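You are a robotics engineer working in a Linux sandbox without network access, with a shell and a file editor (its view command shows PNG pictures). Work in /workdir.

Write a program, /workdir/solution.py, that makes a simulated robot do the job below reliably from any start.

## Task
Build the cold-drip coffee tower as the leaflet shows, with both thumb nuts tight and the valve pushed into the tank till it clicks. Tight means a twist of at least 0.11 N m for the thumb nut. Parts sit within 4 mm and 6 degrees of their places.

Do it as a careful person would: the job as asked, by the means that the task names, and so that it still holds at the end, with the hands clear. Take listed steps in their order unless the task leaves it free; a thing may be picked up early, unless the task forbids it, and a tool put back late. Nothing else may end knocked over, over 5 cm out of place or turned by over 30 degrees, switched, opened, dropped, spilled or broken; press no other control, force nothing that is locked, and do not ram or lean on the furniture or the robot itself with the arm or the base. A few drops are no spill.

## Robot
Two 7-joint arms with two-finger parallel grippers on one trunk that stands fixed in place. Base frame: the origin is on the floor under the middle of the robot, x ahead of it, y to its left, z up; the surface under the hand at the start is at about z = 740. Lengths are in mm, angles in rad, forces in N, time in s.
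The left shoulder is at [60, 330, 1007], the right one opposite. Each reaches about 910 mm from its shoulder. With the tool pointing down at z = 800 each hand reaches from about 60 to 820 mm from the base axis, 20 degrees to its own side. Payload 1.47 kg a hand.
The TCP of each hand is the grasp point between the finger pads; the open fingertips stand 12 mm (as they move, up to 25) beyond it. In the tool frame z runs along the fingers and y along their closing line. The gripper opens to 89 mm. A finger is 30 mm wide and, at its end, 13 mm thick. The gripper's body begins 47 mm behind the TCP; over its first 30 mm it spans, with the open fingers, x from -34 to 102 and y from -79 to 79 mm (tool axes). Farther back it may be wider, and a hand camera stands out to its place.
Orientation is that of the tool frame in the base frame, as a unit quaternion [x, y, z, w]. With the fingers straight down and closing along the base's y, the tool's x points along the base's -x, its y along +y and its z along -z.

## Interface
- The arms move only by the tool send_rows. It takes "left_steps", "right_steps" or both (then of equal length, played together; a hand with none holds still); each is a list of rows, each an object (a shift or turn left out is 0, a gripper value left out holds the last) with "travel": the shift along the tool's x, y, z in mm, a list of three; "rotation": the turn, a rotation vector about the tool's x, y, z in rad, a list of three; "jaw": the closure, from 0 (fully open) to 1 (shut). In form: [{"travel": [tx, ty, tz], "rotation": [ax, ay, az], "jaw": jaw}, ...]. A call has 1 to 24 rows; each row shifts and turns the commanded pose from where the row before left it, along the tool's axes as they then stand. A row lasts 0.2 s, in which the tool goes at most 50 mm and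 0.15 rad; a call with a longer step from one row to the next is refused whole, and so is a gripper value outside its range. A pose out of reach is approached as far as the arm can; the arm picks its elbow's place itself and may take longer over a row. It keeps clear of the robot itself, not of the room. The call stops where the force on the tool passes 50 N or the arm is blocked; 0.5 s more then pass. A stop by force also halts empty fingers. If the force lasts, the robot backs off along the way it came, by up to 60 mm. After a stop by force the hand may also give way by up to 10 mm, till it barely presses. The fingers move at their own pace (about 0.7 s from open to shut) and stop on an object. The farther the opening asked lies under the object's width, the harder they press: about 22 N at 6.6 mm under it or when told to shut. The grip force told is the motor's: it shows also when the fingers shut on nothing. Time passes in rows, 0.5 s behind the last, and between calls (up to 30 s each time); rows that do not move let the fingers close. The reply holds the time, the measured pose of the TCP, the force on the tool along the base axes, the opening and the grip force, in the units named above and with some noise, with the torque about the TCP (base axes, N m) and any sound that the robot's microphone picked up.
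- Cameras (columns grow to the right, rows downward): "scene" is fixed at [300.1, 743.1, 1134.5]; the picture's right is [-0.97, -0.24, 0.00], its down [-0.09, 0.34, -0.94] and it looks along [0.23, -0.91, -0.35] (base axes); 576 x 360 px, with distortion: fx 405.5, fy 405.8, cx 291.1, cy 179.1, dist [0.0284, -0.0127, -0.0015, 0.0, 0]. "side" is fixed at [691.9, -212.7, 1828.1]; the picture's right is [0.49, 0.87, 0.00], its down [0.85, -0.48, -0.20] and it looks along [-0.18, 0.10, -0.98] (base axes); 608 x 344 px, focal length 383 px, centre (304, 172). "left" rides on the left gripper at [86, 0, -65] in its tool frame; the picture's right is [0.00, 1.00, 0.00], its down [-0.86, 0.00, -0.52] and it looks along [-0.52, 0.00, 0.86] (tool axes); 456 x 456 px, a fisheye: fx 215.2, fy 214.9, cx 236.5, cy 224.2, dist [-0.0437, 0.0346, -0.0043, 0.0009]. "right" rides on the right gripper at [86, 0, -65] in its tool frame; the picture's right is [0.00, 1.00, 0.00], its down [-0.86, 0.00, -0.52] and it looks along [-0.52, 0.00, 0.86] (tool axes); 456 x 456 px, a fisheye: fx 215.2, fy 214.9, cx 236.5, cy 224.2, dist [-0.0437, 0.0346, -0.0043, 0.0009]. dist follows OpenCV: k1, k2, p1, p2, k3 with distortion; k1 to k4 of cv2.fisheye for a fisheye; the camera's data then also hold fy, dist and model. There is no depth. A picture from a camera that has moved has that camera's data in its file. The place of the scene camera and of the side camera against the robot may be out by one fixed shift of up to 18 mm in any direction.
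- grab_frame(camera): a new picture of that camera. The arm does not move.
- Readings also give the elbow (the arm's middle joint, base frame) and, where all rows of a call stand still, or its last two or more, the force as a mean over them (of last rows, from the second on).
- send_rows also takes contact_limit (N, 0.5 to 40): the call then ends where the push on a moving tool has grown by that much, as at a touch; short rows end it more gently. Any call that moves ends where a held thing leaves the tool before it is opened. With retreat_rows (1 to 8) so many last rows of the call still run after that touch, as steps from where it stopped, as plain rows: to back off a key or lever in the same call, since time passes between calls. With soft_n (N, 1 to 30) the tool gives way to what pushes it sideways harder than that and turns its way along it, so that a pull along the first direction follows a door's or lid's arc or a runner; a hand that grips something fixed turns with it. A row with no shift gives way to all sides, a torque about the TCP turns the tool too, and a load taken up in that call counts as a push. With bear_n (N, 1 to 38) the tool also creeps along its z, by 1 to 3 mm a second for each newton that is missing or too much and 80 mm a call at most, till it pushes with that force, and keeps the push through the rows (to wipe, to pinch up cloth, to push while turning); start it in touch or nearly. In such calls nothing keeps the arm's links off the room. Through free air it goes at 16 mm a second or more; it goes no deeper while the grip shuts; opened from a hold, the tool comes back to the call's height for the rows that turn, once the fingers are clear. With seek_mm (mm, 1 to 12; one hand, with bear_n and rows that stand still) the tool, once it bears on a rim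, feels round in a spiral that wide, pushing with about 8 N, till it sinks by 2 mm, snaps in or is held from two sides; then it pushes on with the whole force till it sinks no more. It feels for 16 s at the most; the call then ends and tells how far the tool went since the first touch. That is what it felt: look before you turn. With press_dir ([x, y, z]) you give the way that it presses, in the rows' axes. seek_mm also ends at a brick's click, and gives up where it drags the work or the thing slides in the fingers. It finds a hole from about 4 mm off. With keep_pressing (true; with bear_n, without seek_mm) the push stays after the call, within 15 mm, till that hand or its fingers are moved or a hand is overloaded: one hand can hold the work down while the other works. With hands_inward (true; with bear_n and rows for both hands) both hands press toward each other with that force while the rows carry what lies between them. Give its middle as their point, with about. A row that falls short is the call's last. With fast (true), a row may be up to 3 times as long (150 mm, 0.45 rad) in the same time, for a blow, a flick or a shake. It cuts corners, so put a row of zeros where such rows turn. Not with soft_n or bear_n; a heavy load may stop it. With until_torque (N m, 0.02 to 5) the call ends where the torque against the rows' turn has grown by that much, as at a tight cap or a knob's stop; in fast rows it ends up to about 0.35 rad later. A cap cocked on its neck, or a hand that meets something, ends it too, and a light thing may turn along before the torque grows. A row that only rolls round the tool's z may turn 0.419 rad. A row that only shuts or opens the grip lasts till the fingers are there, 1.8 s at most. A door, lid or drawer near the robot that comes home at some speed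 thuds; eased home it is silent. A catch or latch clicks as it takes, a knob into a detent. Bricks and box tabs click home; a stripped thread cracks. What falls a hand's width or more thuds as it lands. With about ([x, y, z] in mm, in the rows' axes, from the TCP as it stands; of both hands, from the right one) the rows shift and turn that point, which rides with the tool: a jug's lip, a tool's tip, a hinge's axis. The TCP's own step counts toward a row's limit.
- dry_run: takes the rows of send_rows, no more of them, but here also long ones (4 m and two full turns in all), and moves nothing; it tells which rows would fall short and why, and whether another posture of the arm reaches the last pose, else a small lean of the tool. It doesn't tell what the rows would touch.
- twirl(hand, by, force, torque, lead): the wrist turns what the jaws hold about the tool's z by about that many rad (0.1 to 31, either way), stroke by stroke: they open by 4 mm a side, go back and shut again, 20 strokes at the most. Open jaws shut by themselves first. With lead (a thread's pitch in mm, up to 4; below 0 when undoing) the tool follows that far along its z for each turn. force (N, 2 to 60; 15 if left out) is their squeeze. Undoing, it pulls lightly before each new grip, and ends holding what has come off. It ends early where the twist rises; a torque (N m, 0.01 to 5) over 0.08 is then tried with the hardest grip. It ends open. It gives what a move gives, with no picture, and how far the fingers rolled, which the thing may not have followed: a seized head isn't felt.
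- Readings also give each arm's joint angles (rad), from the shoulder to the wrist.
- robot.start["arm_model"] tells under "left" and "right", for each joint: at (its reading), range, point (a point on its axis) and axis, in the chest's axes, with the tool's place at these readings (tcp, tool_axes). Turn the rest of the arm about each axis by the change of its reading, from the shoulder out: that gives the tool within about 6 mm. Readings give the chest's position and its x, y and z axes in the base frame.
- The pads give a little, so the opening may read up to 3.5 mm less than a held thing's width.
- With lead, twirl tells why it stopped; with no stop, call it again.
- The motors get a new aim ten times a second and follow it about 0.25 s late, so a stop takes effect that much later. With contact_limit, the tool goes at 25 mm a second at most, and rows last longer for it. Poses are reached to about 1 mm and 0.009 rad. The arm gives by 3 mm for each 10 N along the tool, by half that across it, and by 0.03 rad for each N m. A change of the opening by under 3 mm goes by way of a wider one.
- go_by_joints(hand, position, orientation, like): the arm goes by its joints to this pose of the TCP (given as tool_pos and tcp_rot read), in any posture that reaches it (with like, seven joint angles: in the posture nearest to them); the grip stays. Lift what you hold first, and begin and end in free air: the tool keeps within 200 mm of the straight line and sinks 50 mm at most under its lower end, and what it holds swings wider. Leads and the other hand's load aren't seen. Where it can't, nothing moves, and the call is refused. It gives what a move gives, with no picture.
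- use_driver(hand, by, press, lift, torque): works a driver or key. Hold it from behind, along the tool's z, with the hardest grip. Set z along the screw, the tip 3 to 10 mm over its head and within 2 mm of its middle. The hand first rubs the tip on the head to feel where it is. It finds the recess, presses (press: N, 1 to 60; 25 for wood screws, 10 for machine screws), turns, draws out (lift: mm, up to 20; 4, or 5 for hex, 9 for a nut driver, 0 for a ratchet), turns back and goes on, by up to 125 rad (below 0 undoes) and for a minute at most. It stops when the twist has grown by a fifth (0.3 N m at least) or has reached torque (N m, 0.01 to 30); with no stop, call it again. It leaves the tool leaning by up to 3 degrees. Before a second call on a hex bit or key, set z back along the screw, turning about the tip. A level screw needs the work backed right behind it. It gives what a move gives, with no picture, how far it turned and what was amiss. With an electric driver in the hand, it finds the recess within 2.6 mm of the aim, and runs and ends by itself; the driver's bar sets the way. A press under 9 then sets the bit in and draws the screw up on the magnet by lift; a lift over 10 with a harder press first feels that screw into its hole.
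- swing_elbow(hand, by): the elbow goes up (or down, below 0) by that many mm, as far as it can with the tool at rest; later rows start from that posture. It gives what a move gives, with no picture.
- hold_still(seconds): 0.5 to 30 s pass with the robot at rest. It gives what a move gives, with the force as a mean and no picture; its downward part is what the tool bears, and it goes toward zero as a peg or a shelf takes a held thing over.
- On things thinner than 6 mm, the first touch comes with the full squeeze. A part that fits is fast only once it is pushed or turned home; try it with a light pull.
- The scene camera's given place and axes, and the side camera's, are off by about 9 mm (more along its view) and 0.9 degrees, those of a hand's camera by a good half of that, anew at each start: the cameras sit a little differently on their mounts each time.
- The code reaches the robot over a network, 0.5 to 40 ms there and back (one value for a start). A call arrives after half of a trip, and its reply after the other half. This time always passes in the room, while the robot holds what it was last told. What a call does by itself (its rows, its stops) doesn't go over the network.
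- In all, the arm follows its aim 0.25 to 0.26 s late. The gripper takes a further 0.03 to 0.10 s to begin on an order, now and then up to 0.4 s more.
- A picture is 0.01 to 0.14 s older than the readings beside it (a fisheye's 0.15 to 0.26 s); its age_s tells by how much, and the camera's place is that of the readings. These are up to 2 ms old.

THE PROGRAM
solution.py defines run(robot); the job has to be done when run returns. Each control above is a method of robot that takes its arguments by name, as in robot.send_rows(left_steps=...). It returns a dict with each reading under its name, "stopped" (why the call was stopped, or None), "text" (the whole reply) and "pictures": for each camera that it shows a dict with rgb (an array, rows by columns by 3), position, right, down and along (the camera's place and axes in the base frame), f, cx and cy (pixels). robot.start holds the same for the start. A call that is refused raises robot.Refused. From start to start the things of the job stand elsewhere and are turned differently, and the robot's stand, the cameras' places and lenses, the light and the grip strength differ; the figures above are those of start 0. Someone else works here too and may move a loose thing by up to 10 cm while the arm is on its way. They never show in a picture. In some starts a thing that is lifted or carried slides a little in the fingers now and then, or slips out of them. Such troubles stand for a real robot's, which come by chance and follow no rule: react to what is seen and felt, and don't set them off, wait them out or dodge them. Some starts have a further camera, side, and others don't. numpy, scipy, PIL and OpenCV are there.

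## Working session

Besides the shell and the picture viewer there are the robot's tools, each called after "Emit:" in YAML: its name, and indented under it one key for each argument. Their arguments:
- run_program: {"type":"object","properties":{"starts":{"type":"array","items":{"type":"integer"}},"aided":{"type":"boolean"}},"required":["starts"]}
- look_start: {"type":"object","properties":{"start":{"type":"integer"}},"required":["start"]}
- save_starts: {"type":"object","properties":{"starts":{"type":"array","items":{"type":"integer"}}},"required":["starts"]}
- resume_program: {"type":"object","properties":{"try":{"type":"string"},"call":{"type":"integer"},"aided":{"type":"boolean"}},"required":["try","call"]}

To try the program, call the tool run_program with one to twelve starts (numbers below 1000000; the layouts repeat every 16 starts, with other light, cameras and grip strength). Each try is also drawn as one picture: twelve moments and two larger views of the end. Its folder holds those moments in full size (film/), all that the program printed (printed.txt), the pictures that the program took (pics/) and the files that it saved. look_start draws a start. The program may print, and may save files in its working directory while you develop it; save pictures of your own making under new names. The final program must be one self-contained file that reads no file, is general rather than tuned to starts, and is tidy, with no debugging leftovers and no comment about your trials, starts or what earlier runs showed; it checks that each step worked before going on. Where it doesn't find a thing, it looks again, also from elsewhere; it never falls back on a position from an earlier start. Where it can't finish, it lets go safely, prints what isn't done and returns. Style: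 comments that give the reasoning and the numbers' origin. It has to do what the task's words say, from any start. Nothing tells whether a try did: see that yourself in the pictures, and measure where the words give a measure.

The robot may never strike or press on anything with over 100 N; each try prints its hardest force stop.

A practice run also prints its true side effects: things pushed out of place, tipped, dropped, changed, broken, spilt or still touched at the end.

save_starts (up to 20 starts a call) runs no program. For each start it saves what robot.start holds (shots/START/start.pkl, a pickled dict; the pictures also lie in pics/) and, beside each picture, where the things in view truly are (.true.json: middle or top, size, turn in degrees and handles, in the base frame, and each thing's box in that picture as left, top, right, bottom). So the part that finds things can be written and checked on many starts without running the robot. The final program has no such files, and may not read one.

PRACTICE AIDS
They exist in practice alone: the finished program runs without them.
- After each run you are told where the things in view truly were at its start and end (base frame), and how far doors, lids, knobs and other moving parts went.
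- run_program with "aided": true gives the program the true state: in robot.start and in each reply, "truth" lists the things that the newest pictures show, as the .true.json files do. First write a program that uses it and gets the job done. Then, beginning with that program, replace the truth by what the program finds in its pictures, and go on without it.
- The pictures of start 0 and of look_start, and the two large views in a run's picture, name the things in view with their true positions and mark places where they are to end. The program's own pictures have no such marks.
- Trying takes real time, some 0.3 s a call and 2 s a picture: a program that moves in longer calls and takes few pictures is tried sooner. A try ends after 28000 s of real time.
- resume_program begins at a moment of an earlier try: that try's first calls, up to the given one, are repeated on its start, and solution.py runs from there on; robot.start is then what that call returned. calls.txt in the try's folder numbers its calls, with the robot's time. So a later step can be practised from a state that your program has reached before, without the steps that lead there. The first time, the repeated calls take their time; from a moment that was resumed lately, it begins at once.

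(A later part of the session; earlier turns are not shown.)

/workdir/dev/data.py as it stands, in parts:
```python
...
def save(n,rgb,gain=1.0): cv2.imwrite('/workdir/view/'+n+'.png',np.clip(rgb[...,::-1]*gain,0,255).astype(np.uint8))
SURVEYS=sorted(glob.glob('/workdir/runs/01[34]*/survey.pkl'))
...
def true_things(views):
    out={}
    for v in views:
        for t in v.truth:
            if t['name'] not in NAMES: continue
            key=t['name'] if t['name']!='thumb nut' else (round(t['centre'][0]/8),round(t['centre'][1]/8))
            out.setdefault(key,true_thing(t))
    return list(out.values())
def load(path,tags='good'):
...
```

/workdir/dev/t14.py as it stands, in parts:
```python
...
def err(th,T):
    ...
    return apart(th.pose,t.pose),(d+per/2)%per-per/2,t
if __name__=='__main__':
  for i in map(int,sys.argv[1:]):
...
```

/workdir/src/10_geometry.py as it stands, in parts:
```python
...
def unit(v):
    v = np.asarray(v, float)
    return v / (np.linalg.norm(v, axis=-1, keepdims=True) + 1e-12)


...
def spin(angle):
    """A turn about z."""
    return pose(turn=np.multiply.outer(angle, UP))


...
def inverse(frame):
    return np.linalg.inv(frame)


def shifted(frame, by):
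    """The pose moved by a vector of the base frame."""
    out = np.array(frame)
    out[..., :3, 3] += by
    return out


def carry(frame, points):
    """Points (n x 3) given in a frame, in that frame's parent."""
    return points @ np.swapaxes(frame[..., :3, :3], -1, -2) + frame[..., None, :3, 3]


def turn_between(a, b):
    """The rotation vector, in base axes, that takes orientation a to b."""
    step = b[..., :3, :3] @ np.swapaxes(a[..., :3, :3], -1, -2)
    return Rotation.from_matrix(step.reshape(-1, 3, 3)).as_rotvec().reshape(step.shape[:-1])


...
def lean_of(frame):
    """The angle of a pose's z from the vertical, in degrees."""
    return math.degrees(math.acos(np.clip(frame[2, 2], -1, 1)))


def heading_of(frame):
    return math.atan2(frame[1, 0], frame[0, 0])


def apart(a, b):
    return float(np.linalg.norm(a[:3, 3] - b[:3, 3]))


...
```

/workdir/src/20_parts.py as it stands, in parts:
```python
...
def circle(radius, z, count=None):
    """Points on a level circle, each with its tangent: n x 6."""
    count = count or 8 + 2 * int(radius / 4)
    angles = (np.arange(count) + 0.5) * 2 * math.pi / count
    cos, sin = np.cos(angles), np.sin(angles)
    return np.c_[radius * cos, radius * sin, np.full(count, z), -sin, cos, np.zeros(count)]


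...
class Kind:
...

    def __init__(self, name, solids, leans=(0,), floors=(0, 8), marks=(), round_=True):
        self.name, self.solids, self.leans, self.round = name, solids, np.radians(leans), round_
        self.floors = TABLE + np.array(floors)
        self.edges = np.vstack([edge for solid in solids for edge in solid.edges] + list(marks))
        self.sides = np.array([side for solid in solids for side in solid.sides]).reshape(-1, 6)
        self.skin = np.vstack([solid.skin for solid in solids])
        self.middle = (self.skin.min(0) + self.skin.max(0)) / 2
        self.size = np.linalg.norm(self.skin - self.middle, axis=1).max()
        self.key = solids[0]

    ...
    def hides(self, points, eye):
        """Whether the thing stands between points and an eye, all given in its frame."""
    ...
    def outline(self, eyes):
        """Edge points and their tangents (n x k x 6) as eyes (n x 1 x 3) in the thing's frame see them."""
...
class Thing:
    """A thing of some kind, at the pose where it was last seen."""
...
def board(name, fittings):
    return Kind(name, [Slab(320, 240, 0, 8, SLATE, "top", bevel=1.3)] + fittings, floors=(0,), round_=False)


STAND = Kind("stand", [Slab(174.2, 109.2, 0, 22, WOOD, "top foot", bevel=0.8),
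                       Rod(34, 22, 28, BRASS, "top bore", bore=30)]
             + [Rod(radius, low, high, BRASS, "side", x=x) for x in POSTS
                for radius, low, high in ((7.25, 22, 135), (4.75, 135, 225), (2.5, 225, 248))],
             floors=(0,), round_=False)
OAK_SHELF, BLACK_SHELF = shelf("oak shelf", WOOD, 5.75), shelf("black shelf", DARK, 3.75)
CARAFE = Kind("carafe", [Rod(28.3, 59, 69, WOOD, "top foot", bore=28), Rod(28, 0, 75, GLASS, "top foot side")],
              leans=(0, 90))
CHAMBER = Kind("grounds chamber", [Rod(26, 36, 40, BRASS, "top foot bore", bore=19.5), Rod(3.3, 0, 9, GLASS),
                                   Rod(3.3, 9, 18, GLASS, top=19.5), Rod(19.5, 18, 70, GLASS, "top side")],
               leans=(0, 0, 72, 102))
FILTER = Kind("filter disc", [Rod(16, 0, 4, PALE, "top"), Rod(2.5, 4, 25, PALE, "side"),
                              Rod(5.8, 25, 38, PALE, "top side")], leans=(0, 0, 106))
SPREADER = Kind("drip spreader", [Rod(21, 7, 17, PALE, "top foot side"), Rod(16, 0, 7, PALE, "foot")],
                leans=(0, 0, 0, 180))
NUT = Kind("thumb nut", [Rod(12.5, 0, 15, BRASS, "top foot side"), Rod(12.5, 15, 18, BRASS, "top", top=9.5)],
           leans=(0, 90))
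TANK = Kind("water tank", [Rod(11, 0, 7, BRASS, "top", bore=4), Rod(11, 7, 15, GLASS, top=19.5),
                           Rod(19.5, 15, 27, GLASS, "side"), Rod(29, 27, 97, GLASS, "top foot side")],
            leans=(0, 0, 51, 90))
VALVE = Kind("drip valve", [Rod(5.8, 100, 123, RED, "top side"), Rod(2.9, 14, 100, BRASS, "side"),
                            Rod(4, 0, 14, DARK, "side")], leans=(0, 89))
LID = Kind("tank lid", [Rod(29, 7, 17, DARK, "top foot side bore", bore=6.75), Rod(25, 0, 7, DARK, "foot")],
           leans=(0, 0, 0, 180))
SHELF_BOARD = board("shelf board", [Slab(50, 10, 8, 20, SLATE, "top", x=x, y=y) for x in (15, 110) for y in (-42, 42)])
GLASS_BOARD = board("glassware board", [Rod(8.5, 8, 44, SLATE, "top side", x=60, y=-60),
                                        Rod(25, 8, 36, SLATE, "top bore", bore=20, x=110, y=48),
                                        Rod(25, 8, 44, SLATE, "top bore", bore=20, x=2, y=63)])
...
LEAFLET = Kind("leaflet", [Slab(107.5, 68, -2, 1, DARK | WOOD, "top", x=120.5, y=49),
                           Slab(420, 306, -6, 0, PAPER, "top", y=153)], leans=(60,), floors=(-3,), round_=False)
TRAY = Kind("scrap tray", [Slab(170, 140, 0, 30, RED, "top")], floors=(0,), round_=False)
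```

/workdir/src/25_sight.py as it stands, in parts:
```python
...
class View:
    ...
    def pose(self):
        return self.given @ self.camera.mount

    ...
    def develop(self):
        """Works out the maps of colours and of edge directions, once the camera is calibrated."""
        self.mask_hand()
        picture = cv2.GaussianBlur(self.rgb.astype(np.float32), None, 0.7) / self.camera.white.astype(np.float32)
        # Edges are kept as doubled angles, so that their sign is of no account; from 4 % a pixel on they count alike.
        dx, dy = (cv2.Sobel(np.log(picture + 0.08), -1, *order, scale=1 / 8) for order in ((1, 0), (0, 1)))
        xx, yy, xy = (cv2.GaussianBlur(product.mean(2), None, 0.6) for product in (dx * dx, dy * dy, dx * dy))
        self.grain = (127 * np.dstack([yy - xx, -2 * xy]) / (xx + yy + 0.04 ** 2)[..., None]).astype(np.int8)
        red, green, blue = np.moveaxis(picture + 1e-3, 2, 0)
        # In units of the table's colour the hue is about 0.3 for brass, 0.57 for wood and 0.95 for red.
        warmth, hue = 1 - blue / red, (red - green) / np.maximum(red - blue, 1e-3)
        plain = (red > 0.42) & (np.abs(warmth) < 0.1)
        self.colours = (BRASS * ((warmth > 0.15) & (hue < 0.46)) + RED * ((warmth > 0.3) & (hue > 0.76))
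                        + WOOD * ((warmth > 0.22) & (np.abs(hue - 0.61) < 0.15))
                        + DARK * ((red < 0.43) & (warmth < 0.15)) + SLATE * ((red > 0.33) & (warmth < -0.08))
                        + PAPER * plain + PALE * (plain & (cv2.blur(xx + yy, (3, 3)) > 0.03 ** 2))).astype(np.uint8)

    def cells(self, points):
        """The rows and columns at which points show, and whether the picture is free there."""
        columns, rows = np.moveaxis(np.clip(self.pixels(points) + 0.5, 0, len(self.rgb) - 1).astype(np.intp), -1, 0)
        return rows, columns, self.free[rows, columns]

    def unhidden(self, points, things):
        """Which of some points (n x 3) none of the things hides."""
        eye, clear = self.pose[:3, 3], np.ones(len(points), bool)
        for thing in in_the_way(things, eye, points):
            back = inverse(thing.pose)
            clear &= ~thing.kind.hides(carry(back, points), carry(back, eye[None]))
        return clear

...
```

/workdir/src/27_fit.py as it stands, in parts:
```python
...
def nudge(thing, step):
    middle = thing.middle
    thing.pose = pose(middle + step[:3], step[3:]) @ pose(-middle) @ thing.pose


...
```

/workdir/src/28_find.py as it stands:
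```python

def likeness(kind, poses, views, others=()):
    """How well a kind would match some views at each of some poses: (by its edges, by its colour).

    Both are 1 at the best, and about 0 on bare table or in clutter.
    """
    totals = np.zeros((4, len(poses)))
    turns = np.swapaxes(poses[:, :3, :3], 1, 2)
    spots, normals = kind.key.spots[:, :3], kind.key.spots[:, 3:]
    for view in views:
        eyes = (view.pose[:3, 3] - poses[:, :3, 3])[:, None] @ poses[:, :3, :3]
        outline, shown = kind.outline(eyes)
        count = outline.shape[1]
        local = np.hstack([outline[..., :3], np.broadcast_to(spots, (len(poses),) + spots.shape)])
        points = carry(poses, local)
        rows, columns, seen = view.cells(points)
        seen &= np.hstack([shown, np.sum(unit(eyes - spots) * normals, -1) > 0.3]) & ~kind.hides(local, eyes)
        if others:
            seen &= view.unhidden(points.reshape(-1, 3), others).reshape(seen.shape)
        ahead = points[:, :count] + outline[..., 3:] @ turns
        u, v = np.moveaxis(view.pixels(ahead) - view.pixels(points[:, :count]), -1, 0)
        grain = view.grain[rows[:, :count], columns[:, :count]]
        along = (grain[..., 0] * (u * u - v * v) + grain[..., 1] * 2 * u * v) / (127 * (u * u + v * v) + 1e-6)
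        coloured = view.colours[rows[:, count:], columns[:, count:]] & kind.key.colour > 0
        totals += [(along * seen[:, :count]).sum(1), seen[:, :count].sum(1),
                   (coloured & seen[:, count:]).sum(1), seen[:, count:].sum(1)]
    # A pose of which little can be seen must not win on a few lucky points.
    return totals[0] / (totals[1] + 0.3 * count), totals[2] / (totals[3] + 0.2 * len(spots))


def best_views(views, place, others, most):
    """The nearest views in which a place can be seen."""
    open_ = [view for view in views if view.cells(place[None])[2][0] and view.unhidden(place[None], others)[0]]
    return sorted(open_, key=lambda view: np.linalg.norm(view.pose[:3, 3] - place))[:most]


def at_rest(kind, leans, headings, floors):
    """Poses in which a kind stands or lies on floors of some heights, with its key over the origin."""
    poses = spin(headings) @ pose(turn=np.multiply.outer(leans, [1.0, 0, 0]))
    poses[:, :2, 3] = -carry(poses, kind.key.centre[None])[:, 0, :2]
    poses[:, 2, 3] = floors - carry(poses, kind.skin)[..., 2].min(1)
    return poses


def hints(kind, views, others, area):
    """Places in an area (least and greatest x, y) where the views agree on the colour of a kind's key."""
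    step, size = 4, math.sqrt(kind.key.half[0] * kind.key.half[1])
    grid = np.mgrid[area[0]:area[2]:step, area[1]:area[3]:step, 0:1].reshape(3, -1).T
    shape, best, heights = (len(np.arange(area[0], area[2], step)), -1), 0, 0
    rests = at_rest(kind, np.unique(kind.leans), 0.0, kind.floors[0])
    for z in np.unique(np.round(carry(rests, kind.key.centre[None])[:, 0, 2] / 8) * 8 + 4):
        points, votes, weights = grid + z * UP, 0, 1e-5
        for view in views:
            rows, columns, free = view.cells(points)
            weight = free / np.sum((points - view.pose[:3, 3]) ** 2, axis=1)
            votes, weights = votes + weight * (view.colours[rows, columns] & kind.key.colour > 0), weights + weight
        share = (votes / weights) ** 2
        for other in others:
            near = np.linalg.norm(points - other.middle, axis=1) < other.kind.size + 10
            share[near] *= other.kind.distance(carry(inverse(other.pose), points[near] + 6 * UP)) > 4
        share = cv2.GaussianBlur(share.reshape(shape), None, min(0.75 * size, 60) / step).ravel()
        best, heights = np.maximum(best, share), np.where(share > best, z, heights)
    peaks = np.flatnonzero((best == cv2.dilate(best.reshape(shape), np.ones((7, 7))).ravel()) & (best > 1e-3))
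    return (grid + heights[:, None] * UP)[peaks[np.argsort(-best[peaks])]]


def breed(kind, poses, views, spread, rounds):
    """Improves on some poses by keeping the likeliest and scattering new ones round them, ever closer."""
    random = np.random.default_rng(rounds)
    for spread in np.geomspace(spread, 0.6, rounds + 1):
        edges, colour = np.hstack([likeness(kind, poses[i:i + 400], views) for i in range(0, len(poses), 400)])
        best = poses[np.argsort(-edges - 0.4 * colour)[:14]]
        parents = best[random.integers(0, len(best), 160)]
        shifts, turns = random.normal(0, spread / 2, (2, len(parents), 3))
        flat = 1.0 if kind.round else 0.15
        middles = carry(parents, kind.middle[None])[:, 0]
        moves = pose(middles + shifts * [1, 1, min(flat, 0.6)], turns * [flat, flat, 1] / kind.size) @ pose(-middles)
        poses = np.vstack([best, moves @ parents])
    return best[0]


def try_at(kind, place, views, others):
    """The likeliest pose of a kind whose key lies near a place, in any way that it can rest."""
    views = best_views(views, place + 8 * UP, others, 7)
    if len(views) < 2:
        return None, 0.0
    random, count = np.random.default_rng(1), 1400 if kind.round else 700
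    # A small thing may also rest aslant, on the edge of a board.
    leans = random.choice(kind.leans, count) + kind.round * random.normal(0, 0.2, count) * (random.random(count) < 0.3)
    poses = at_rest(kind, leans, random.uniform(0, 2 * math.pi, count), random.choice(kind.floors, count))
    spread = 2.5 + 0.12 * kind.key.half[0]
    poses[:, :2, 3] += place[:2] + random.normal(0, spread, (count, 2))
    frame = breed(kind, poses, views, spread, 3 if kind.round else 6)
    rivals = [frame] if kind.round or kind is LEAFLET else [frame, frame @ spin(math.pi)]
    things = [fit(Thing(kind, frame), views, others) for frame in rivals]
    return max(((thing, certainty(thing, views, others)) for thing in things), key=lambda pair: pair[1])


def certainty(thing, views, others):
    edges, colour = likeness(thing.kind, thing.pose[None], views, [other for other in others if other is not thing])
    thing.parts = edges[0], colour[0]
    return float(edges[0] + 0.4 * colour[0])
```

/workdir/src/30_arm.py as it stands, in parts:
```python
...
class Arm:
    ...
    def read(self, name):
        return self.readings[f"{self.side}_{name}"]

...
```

```bash
cd /workdir; python - <<'E'
s=open('/workdir/src/28_find.py').read()
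a=s.index('def hints('); b=s.index('def breed(')
s=s[:a]+'''def agreement(kind, views, others, area):
    """Level layers of a grid over an area (least and greatest x, y), at the heights where a kind's key
    can be. Yields each layer's points, and how far the views agree on the key's colour at them.
    """
    grid = np.moveaxis(np.mgrid[area[0]:area[2]:GRID, area[1]:area[3]:GRID, 0:1][..., 0], 0, -1)
    unknown = [view.unexplained(others) for view in views]
    rests = at_rest(kind, np.unique(kind.leans), 0.0, kind.floors[:2].mean())
    heights = carry(rests, (kind.key.centre + (not kind.round) * kind.key.half * UP)[None])[:, 0, 2]
    for z in heights[np.unique(heights // 10, return_index=True)[1]]:
        points, votes, weights = grid + z * UP, 0, 1e-5
        for view, open_ in zip(views, unknown):
            rows, columns, _ = view.cells(points)
            weight = open_[rows, columns] / np.sum((points - view.pose[:3, 3]) ** 2, axis=-1)
            votes, weights = votes + weight * (view.colours[rows, columns] & kind.key.colour > 0), weights + weight
        yield points, votes / weights


def round_guesses(kind, views, others, area):
    """For each spot of a round kind's colour, the likeliest first, poses in which it may rest there."""
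    spots, radius = [], kind.key.half[0]
    for points, share in agreement(kind, views, others, area):
        share = cv2.GaussianBlur(share ** 2, None, 0.75 * radius / GRID)
        peaks = (share == cv2.dilate(share, np.ones((7, 7)))) & (share > 5e-4)
        spots += zip(share[peaks], points[peaks])
    random, count, tried = np.random.default_rng(1), 1400, []
    for _, place in sorted(spots, key=lambda spot: -spot[0]):
        if all(np.linalg.norm((place - before)[:2]) > 9 for before in tried):
            tried.append(place)
            # It may also rest aslant, on the edge of a board.
            leans = random.choice(kind.leans, count) + random.normal(0, 0.2, count) * (random.random(count) < 0.3)
            poses = at_rest(kind, leans, random.uniform(0, 2 * math.pi, count), random.choice(kind.floors, count))
            poses[:, :2, 3] += place[:2] + random.normal(0, 2.5 + 0.1 * radius, (count, 2))
            yield poses


def square_guesses(kind, views, others, area):
    """For each patch of a box's colour, the best fitting in size first, poses in which it may lie there."""
    (points, share), = agreement(kind, views, others, area)
    patches = cv2.morphologyEx((share > 0.55).astype(np.uint8), cv2.MORPH_OPEN, np.ones((2, 2)))
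    sizes = 2 * kind.key.half[:2] * [1, math.cos(kind.leans[0])]
    boxes = []
    for contour in cv2.findContours(patches, cv2.RETR_EXTERNAL, cv2.CHAIN_APPROX_NONE)[0]:
        place, sides, angle = cv2.minAreaRect(points[contour[:, 0, 1], contour[:, 0, 0], :2].astype(np.float32))
        misfit = np.abs(np.log((np.sort(sides)[::-1] + GRID) / sizes)).sum()
        boxes.append((misfit, place, math.radians(angle + 90 * (sides[0] < sides[1]))))
    random, count = np.random.default_rng(1), 300
    for misfit, place, heading in sorted(boxes):
        for turned in (heading, heading + math.pi) if misfit < 1.5 else ():
            poses = at_rest(kind, np.full(count, kind.leans[0]), random.normal(turned, 0.05, count),
                            random.choice(kind.floors, count))
            poses[:, :2, 3] += place + random.normal(0, 5, (count, 2))
            yield poses


'''+s[b:]
a=s.index('def try_at('); b=s.index('def certainty(')
s=s[:a]+'''def best_of(kind, poses, views, others):
    """The thing that comes of some guessed poses, and how certain it is."""
    views = best_views(views, carry(poses, kind.key.centre[None]).mean((0, 1)) + 12 * UP, others, 7)
    if len(views) < 2:
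        return None, 0.0
    thing = fit(Thing(kind, breed(kind, poses, views, 4.0, 3)), views, others)
    return thing, certainty(thing, views, others)


'''+s[b:]
s=s.replace("\n\ndef likeness(","\n\nGRID = 4        # mm between the places at which things are sought\n\n\ndef likeness(",1)
open('/workdir/src/28_find.py','w').write(s)
s=open('/workdir/src/25_sight.py').read()
s=s.replace("0.04 ** 2)[...","0.025 ** 2)[...").replace("from 4 % a pixel","from 2.5 % a pixel")
s=s.replace('''    def unhidden(self''','''    def unexplained(self, things):
        """The free part of the picture, less what some things fill; a board's top is left, for what lies on it."""
        open_ = self.free.astype(np.uint8)
        for thing in things:
            for solid in thing.kind.solids:
                if solid.colour != GLASS and solid.half[1] < 100 or solid.colour == PAPER:
                    pixels = self.pixels(carry(thing.pose, solid.skin + 2 * np.sign(solid.skin - solid.centre)))
                    cv2.fillConvexPoly(open_, cv2.convexHull(pixels.round().astype(np.int32)), 0)
        return open_

    def unhidden(self''',1)
open('/workdir/src/25_sight.py','w').write(s)
s=open('/workdir/dev/t14.py').read()
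s=s[:s.index("if __name__")]+'''def draw(v,things,target,half=60,size=240):
    c=v.pose[:3,3]; a=unit(target-c); r=unit(np.cross(a,UP+[1e-3,0,0])); d=np.cross(a,r); D=np.linalg.norm(target-c)
    g=(np.arange(size)-size/2+.5)*2*half/size
    uv=v.pixels(target+g[None,:,None]*r+g[:,None,None]*d).astype(np.float32); im=cv2.remap(np.clip(v.rgb/v.camera.white*200,0,255).astype(np.uint8),uv,None,cv2.INTER_CUBIC)
    for th in things:
        e=carry(inverse(th.pose),c[None]); o,sh=th.kind.outline(e[None]); ok=sh[0]&~th.kind.hides(o[0,:,:3],e)
        for p in carry(th.pose,o[0,ok,:3])-c:
            p=p*D/(p@a); cv2.circle(im,(int((p@r/half+1)*size/2),int((p@d/half+1)*size/2)),1,(0,255,0),-1)
    return im
if __name__=='__main__':
  import itertools
  for i in map(int,sys.argv[1:]):
    f=SURVEYS[i]; cams,views=load(f); T=true_things(views); found=[]; print('==',f.split('/')[3]); area=(240,-720,960,640)
    for k in (STAND,OAK_SHELF,LEAFLET,BLACK_SHELF,GLASS_BOARD,SHELF_BOARD,TRAY,VALVE,NUT,NUT,CHAMBER,CARAFE,TANK,LID,SPREADER,FILTER):
        t0=time.time(); res=[]
        for P in itertools.islice((round_guesses if k.round else square_guesses)(k,views,found,area),3 if k.round else 4):
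            th,c=best_of(k,P,views,found)
            if th and not(k is SHELF_BOARD and apart(th.pose,found[-1].pose)<200): res.append((c,th))
        print('%-12s'%k.name[:12],'%.0f'%(time.time()-t0),*['| e%.2f c%.2f d%.1f a%.0f'%(*th.parts,*err(th,T)[:2]) for c,th in res])
        if res: found.append(max(res,key=lambda x:x[0])[1])
        if k is SHELF_BOARD:
            P=np.vstack([carry(t.pose,t.kind.skin) for t in found if t.kind in (STAND,GLASS_BOARD,SHELF_BOARD)]); area=(P[:,0].min()-50,P[:,1].min()-130,P[:,0].max()+130,P[:,1].max()+130)
'''
open('/workdir/dev/t14.py','w').write(s)
E
export OMP_NUM_THREADS=1 OPENBLAS_NUM_THREADS=1; python dev/t14.py 0 > /tmp/a & python dev/t14.py 3 >/tmp/b; wait; cat /tmp/a /tmp/b
```

```text
== 013_start16
stand        6 | e0.46 c0.96 d1.3 a0 | e0.46 c0.96 d1.3 a0 | e0.03 c0.42 d272.1 a2 | e0.08 c0.49 d263.3 a-4
oak shelf    1 | e0.40 c0.97 d0.5 a-1 | e0.40 c0.97 d0.6 a-1
leaflet      2 | e-0.01 c0.54 d253.9 a172 | e0.17 c0.94 d3.4 a-0 | e0.12 c0.82 d138.0 a-171 | e0.07 c0.76 d388.9 a1
black shelf  3 | e0.35 c0.90 d0.5 a-1 | e0.35 c0.90 d0.5 a-1 | e0.03 c0.78 d394.4 a3 | e0.05 c0.78 d392.3 a1
glassware bo 2 | e0.08 c0.92 d1.3 a-179 | e0.31 c0.93 d1.9 a-1
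shelf board  2
scrap tray   0
drip valve   3 | e0.32 c0.91 d6.3 a7 | e0.09 c0.25 d130.1 a82 | e0.11 c0.00 d119.7 a100
thumb nut    2 | e0.15 c0.50 d442.5 a-80 | e0.05 c0.57 d735.9 a-76
thumb nut    2 | e0.06 c0.55 d735.2 a-67 | e0.11 c0.15 d442.1 a-78
grounds cham 3 | e0.28 c0.64 d0.9 a1 | e0.06 c0.32 d283.3 a108 | e0.07 c0.33 d280.3 a102
carafe       2 | e0.31 c0.87 d0.7 a0 | e0.30 c0.87 d0.7 a0
water tank   2 | e0.19 c0.33 d1.6 a0 | e0.18 c0.33 d1.4 a2 | e0.15 c0.25 d5.4 a2
tank lid     3 | e-0.02 c0.53 d282.8 a-0 | e0.24 c0.85 d624.7 a-8 | e0.13 c0.23 d925.2 a-11
drip spreade 2 | e0.34 c0.79 d1.6 a0 | e0.21 c0.80 d121.4 a14 | e0.02 c0.54 d223.2 a173
filter disc  2 | e0.18 c0.83 d1.3 a4 | e0.01 c0.62 d327.0 a17 | e0.01 c0.68 d436.9 a105
== 013_start19
stand        7 | e0.38 c0.97 d1.3 a-0 | e0.38 c0.97 d1.4 a-0 | e0.02 c0.46 d291.7 a38 | e0.06 c0.49 d282.5 a30
oak shelf    1 | e0.38 c0.97 d1.3 a-1 | e0.38 c0.97 d1.3 a-1
leaflet      2 | e0.20 c0.67 d450.4 a-179 | e0.06 c0.18 d628.3 a5 | e0.06 c0.59 d242.5 a-172 | e0.23 c0.91 d4.8 a1
black shelf  3 | e0.31 c0.96 d1.4 a-1 | e0.30 c0.96 d1.4 a-1 | e0.15 c0.75 d370.9 a-1 | e0.13 c0.74 d363.5 a-0
glassware bo 2 | e0.06 c0.80 d27.8 a179 | e0.31 c0.87 d2.4 a-1
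shelf board  2
scrap tray   0
drip valve   3 | e0.35 c0.91 d4.3 a5 | e0.09 c0.26 d127.9 a85 | e0.15 c0.00 d626.2 a91
thumb nut    2 | e0.11 c0.64 d385.7 a17 | e0.10 c0.26 d551.2 a36 | e0.11 c0.00 d540.4 a132
thumb nut    2 | e0.06 c0.44 d378.9 a25 | e0.10 c0.26 d551.2 a36 | e0.11 c0.00 d540.4 a132
grounds cham 3 | e0.28 c0.89 d0.9 a5 | e0.10 c0.19 d212.3 a104 | e0.12 c0.00 d588.7 a112
carafe       2 | e0.24 c0.80 d5.9 a-9 | e0.19 c0.71 d14.3 a-6
water tank   2 | e0.18 c0.21 d1.6 a0 | e0.05 c0.14 d212.8 a93
tank lid     3 | e0.31 c0.91 d6.3 a-12 | e0.04 c0.52 d235.5 a26 | e0.08 c0.36 d456.5 a-13
drip spreade 2 | e0.26 c0.68 d4.2 a-15 | e0.05 c0.62 d379.7 a139 | e0.08 c0.60 d549.4 a142
filter disc  2 | e0.04 c0.80 d250.7 a23 | e0.03 c0.79 d442.3 a33 | e0.27 c0.65 d1.1 a1
```

```bash
cd /workdir; cat > dev/t15.py <<'E'
exec(open('/workdir/dev/t14.py').read().split("if __name__")[0])
ims=[]
for i in (0,3):
    cams,views=load(SURVEYS[i]); T=true_things(views); known=[t for t in T if t.kind in (STAND,OAK_SHELF,BLACK_SHELF,LEAFLET)]
    row=[]
    for k in (SHELF_BOARD,TRAY,LID,SPREADER,TANK):
        p,sh=next(agreement(k,views,known,(240,-720,960,640))); row.append(sh[::-1,::-1])
    ims.append(np.vstack(row))
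    for t in T:
        if t.kind in (STAND,OAK_SHELF,BLACK_SHELF,GLASS_BOARD,VALVE):
            th=fit(Thing(t.kind,t.pose),best_views(views,t.middle+30*UP,[],7),T); print(t.kind.name,(th.pose-t.pose)[:3,3],np.degrees(turn_between(t.pose,th.pose)))
    t=[t for t in T if t.kind is VALVE][0]
    vs=np.hstack([draw(v,[t],t.middle,80,200) for v in best_views(views,t.middle,[],4)]); ims.append(vs)
a=np.hstack([ims[0],ims[2]])*255; save('t15',np.hstack([np.dstack([a]*3),np.pad(np.vstack([ims[1],ims[3]]),((0,500),(0,0),(0,0)))]))
E
python dev/t15.py
```

```text
stand [-0.96 -0.41  0.26] [0.08 0.   0.43]
oak shelf [0.53 0.03 0.24] [-0.04  0.07 -0.5 ]
black shelf [ 0.19 -0.41  0.11] [-0.03  0.6  -0.51]
drip valve [-0.77 -0.01 -1.2 ] [ 0.06  0.15 -0.  ]
glassware board [-0.44  0.27  0.1 ] [-1.15  0.31  0.06]
stand [-0.25  0.27  1.12] [-0.06 -0.08 -0.18]
oak shelf [ 0.32 -1.2   0.25] [-0.27  0.06 -0.52]
black shelf [ 0.45 -1.33  0.21] [-0.12  0.09 -0.5 ]
drip valve [-0.59  0.09 -0.44] [-0.11  0.12 -0.  ]
glassware board [-0.41  0.2  -0.4 ] [-0.62 -0.14  0.27]
```

View /workdir/view/t15.png

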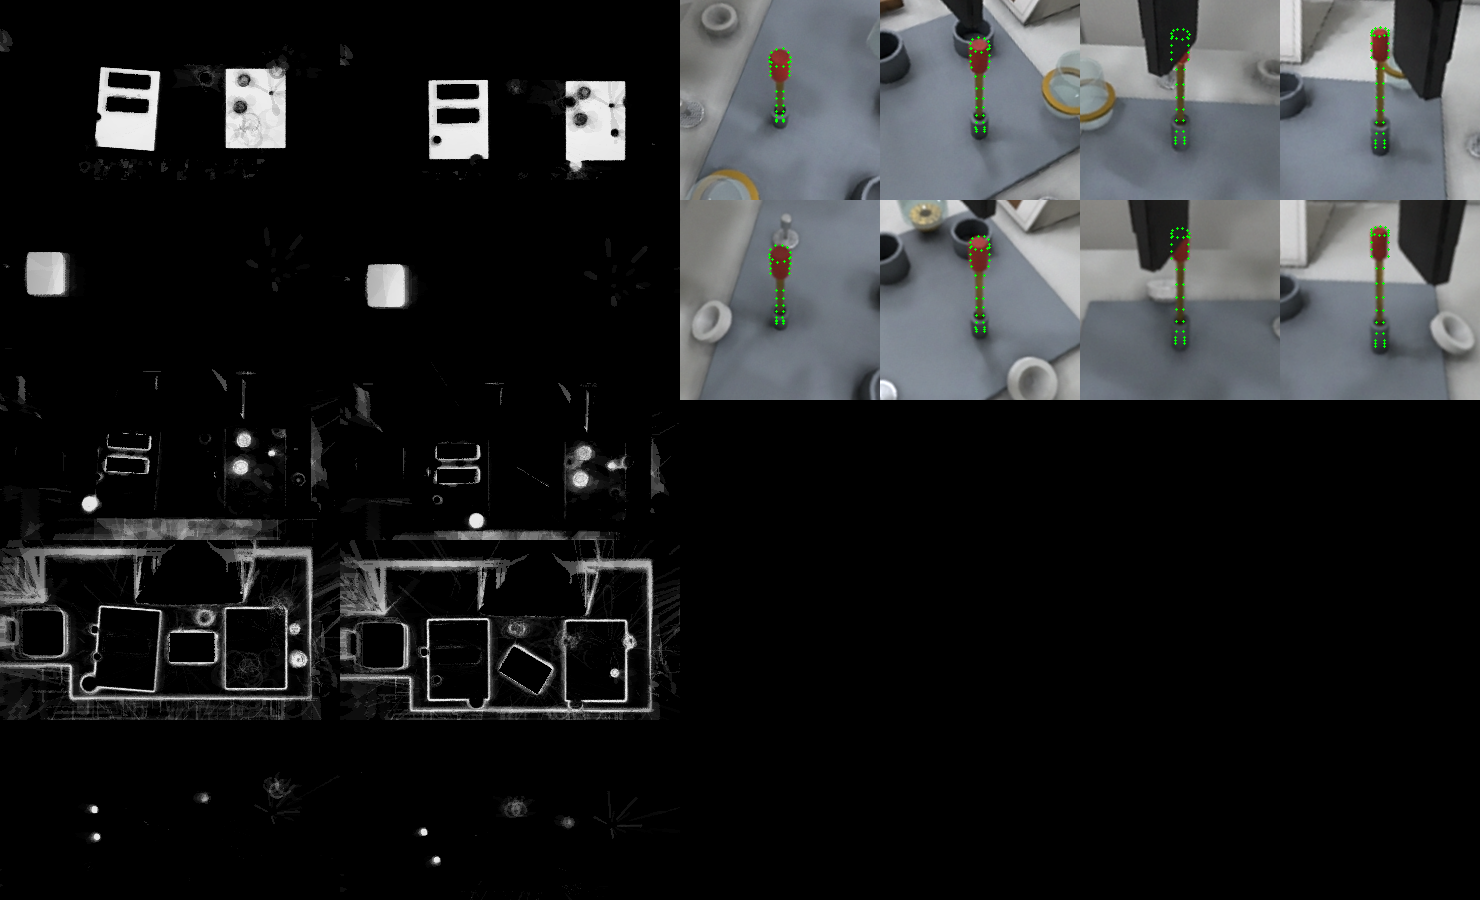

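```bash
cd /workdir; python - <<'E'
s=open('/workdir/src/28_find.py').read()
a=s.index('def best_views('); b=s.index('def at_rest(')
s=s[:a]+'''def best_views(thing, views, others, most=7):
    """The views that show most of a thing, and from nearest by."""
    others = [other for other in others if other is not thing]
    points = carry(thing.pose, thing.kind.skin[::max(1, len(thing.kind.skin) // 24)]) + 2 * UP
    worth = [np.mean(view.cells(points)[2] & view.unhidden(points, others)) ** 2
             / np.linalg.norm(view.pose[:3, 3] - thing.middle) for view in views]
    return [views[i] for i in np.argsort(worth)[::-1][:most] if worth[i] > 0]


'''+s[b:]
a=s.index('def best_of(')
s=s[:a]+'''def certainty(thing, views, others):
    """The match of a thing's edges, marked down if its colour is lacking."""
    edges, colour = likeness(thing.kind, thing.pose[None], views, [other for other in others if other is not thing])
    thing.parts = edges[0], colour[0]
    return float(edges[0] * min(1.0, colour[0] / thing.kind.tinge))


def best_of(kind, poses, views, others):
    """The thing that comes of some guessed poses, and how certain it is."""
    middle = carry(poses, kind.key.centre[None]).mean((0, 1))
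    views = best_views(Thing(kind, shifted(poses[0], middle - carry(poses[0], kind.key.centre[None])[0])), views, others)
    if len(views) < 2:
        return None, 0.0
    thing = fit(Thing(kind, breed(kind, poses, views, 4.0, 3)), views, others)
    return thing, certainty(thing, views, others)


def stood_up(thing):
    """The pose of a thing set upright on the nearest of its floors, its key staying in place."""
    kind = thing.kind
    frame = shifted(spin(heading_of(thing.pose)), carry(thing.pose, kind.key.centre[None])[0])
    frame = frame @ pose(-kind.key.centre)
    frame[2, 3] = kind.floors[np.abs(kind.floors - frame[2, 3]).argmin()]
    return frame


FLAT = (5, 5, 0.01, 1e-4, 1e-4, 0.1)        # the doubt about a thing that stands flat at a known height


def polish(thing, views, others):
    """Settles how a loose thing rests, flat or aslant, and fits it closely. Returns its certainty."""
    kind, others = thing.kind, [other for other in others if other is not thing]
    rivals = [fit(Thing(kind, thing.pose), views, others, reaches=(4, 3, 2, 1.2, 1.2))]
    if kind.round:
        for heading in np.arange(5) * 0.4 * math.pi:
            rivals.append(Thing(kind, thing.pose))
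            nudge(rivals[-1], np.array([0, 0, 0, math.cos(heading), math.sin(heading), 0]) * min(0.25, 7 / kind.size))
            fit(rivals[-1], views, others, reaches=(3, 3, 2, 1.2, 1.2))
    marks = [certainty(rival, views, others) for rival in rivals]
    # Most things stand flat, so a slant must match clearly better.
    if kind is not LEAFLET and lean_of(thing.pose) < 40:
        rivals.append(fit(Thing(kind, stood_up(thing)), views, others, FLAT, reaches=(4, 3, 2, 1.2)))
        marks.append(1.12 * certainty(rivals[-1], views, others))
    thing.pose = rivals[int(np.argmax(marks))].pose
    return certainty(thing, views, others)
'''
open('/workdir/src/28_find.py','w').write(s)
s=open('/workdir/src/20_parts.py').read()
s=s.replace("marks=(), round_=True):","marks=(), tinge=0.55, round_=True):").replace("        self.floors = TABLE + np.array(floors)\n","        self.floors, self.tinge = TABLE + np.array(floors), tinge\n")
s=s.replace("leans=(0, 0, 51, 90))","leans=(0, 0, 51, 90), tinge=0.15)")
open('/workdir/src/20_parts.py','w').write(s)
s=open('/workdir/dev/t14.py').read()
s=s[:s.index("if __name__")]+'''if __name__=='__main__':
  import itertools
  for i in map(int,sys.argv[1:]):
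    f=SURVEYS[i]; cams,views=load(f); T=true_things(views); found=[]; area=(240,-720,960,640); out=[]
    if f.split('/')[3][-2:] in ('20','28'): views=views[:18]
    for k in (STAND,OAK_SHELF,LEAFLET,BLACK_SHELF,GLASS_BOARD,SHELF_BOARD,TRAY,VALVE,NUT,NUT,CHAMBER,CARAFE,TANK,LID,SPREADER,FILTER):
        t0=time.time(); res=[]
        for n,P in enumerate(itertools.islice((round_guesses if k.round else square_guesses)(k,views,found,area),3 if k.round else 4)):
            th,c=best_of(k,P,views,found)
            if th and not(k is SHELF_BOARD and apart(th.pose,found[-1].pose)<200): res.append((c,th,n))
        if not res: out.append((k.name,f,0,0,999,0,0,0,9)); continue
        c,th,n=max(res,key=lambda x:x[0]); found.append(th); c2=polish(th,best_views(th,views,found),found)
        false=max([0]+[x[0] for x in res if err(x[1],T)[0]>40])
        out.append((k.name,f,c,c2,*err(th,T)[:2],false,th.parts[1],n))
        if k is SHELF_BOARD:
            P=np.vstack([carry(t.pose,t.kind.skin) for t in found if t.kind in (STAND,GLASS_BOARD,SHELF_BOARD)]); area=(P[:,0].min()-50,P[:,1].min()-130,P[:,0].max()+130,P[:,1].max()+130)
    pickle.dump(out,open(f'/tmp/ev{i}.pkl','wb'))
'''
open('/workdir/dev/t14.py','w').write(s)
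E
cat > dev/ev.sh <<'E'
export OMP_NUM_THREADS=1 OPENBLAS_NUM_THREADS=1; cd /workdir; rm -f /tmp/ev*.pkl
python dev/t14.py 0 1 2 3 4 5 & python dev/t14.py 6 7 8 9 10 11; wait
python - <<'P'
import pickle,glob,numpy as np
R=[r for i in range(12) for r in pickle.load(open(f'/tmp/ev{i}.pkl','rb'))]
for k in dict.fromkeys(r[0] for r in R):
    x=[r for r in R if r[0]==k]; g=np.array([r[2:] for r in x if r[4]<5 and abs(r[5])<5] or [[0]*7])
    print('%-15s'%k,len(g),'c0 %.2f c %.2f-%.2f d %.1f/%.1f a %.0f false %.2f col %.2f rank %d'%(g[:,0].min(),g[:,1].min(),g[:,1].max(),g[:,2].mean(),g[:,2].max(),abs(g[:,3]).max(),max(r[6] for r in x),g[:,5].min(),g[:,6].max()),*['BAD(%s c%.2f d%.0f a%.0f)'%(r[1].split('/')[3][-2:],r[3],r[4],r[5]) for r in x if not(r[4]<5 and abs(r[5])<5)])
P
E
time bash dev/ev.sh
```

```text
stand           12 c0 0.30 c 0.31-0.47 d 0.6/1.1 a 0 false 0.07 col 0.93 rank 1
oak shelf       12 c0 0.30 c 0.30-0.43 d 0.9/1.4 a 1 false 0.00 col 0.97 rank 1
leaflet         4 c0 0.21 c 0.21-0.29 d 1.7/1.9 a 0 false 0.11 col 0.90 rank 3 BAD(17 c0.07 d577 a6) BAD(18 c0.32 d5 a1) BAD(20 c0.10 d291 a-1) BAD(21 c0.02 d524 a-175) BAD(23 c0.05 d701 a0) BAD(24 c0.03 d487 a179) BAD(25 c0.03 d566 a176) BAD(27 c0.04 d678 a-5)
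black shelf     11 c0 0.21 c 0.21-0.48 d 0.9/1.4 a 1 false 0.18 col 0.83 rank 1 BAD(20 c0.05 d450 a89)
glassware board 12 c0 0.27 c 0.27-0.36 d 1.7/2.5 a 1 false 0.16 col 0.83 rank 3
shelf board     12 c0 0.24 c 0.25-0.40 d 1.2/4.5 a 1 false 0.00 col 0.87 rank 3
scrap tray      1 c0 0.00 c 0.00-0.00 d 0.0/0.0 a 0 false 0.19 col 0.00 rank 0 BAD(16 c0.00 d999 a0) BAD(17 c0.00 d999 a0) BAD(18 c0.00 d999 a0) BAD(19 c0.23 d42 a1) BAD(20 c0.00 d999 a0) BAD(21 c0.00 d999 a0) BAD(22 c0.19 d39 a-0) BAD(23 c0.00 d999 a0) BAD(24 c0.00 d999 a0) BAD(25 c0.00 d999 a0) BAD(26 c0.00 d999 a0) BAD(27 c0.00 d999 a0)
drip valve      8 c0 0.29 c 0.20-0.43 d 0.7/1.1 a 0 false 0.27 col 0.92 rank 2 BAD(18 c0.15 d814 a119) BAD(21 c0.23 d837 a90) BAD(25 c0.25 d836 a75) BAD(26 c0.17 d784 a114)
thumb nut       18 c0 0.30 c 0.30-0.42 d 0.8/1.7 a 0 false 0.15 col 0.62 rank 1 BAD(19 c0.17 d2 a20) BAD(21 c0.28 d2 a113) BAD(22 c0.28 d2 a53) BAD(24 c0.27 d2 a98) BAD(26 c0.31 d3 a90) BAD(26 c0.29 d2 a99)
grounds chamber 12 c0 0.17 c 0.19-0.34 d 0.8/1.7 a 0 false 0.07 col 0.65 rank 2
carafe          4 c0 0.22 c 0.21-0.29 d 1.0/1.2 a 0 false 0.17 col 0.50 rank 1 BAD(17 c0.14 d186 a36) BAD(19 c0.20 d8 a-12) BAD(20 c0.16 d248 a121) BAD(21 c0.10 d454 a105) BAD(23 c0.17 d348 a122) BAD(24 c0.10 d163 a121) BAD(25 c0.04 d368 a101) BAD(27 c0.15 d357 a48)
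water tank      12 c0 0.14 c 0.13-0.29 d 0.8/1.2 a 0 false 0.14 col 0.14 rank 2
tank lid        11 c0 0.34 c 0.34-0.41 d 1.0/1.4 a 2 false 0.26 col 0.80 rank 0 BAD(19 c0.30 d2 a-18)
drip spreader   9 c0 0.29 c 0.29-0.40 d 1.0/1.3 a 1 false 0.25 col 0.56 rank 2 BAD(19 c0.30 d3 a-9) BAD(23 c0.31 d6 a18) BAD(26 c0.31 d6 a14)
filter disc     6 c0 0.15 c 0.14-0.29 d 0.9/3.0 a 4 false 0.15 col 0.64 rank 2 BAD(21 c0.13 d366 a105) BAD(23 c0.09 d453 a116) BAD(24 c0.15 d334 a102) BAD(25 c0.08 d554 a108) BAD(26 c0.04 d312 a33) BAD(27 c0.06 d229 a72)
real	5m34.373s
user	10m50.780s
sys	0m2.162s
```

```bash
cd /workdir; cat > dev/t15.py <<'E'
exec(open('/workdir/dev/t14.py').read().split("if __name__")[0])
ims=[]
for i in (1,4,5,8):
    cams,views=load(SURVEYS[i]); T=true_things(views); known=[t for t in T if t.kind in (STAND,OAK_SHELF)]
    row=[]
    for k in (LEAFLET,BLACK_SHELF):
        p,sh=next(agreement(k,[v for v in views if v.tag=='high'],known,(240,-720,1040,640))); row.append(sh[::-1,::-1])
        p,sh=next(agreement(k,views,known,(240,-720,1040,640))); row.append(sh[::-1,::-1])
    ims.append(np.hstack(row))
    t=[t for t in T if t.kind is LEAFLET][0]; print(certainty(t,best_views(t,views,[]),[]),t.parts)
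save('t15',np.dstack([np.vstack(ims)*255]*3))
E
python dev/t15.py
```

```text
0.28532787903424767 (np.float64(0.28532787903424767), np.float64(0.8892921960072595))
0.39238945107512 (np.float64(0.39238945107512), np.float64(0.9201388888888888))
0.3895920545658291 (np.float64(0.3895920545658291), np.float64(0.9194395796847635))
0.17893269303650755 (np.float64(0.17893269303650755), np.float64(0.9447415329768271))
```

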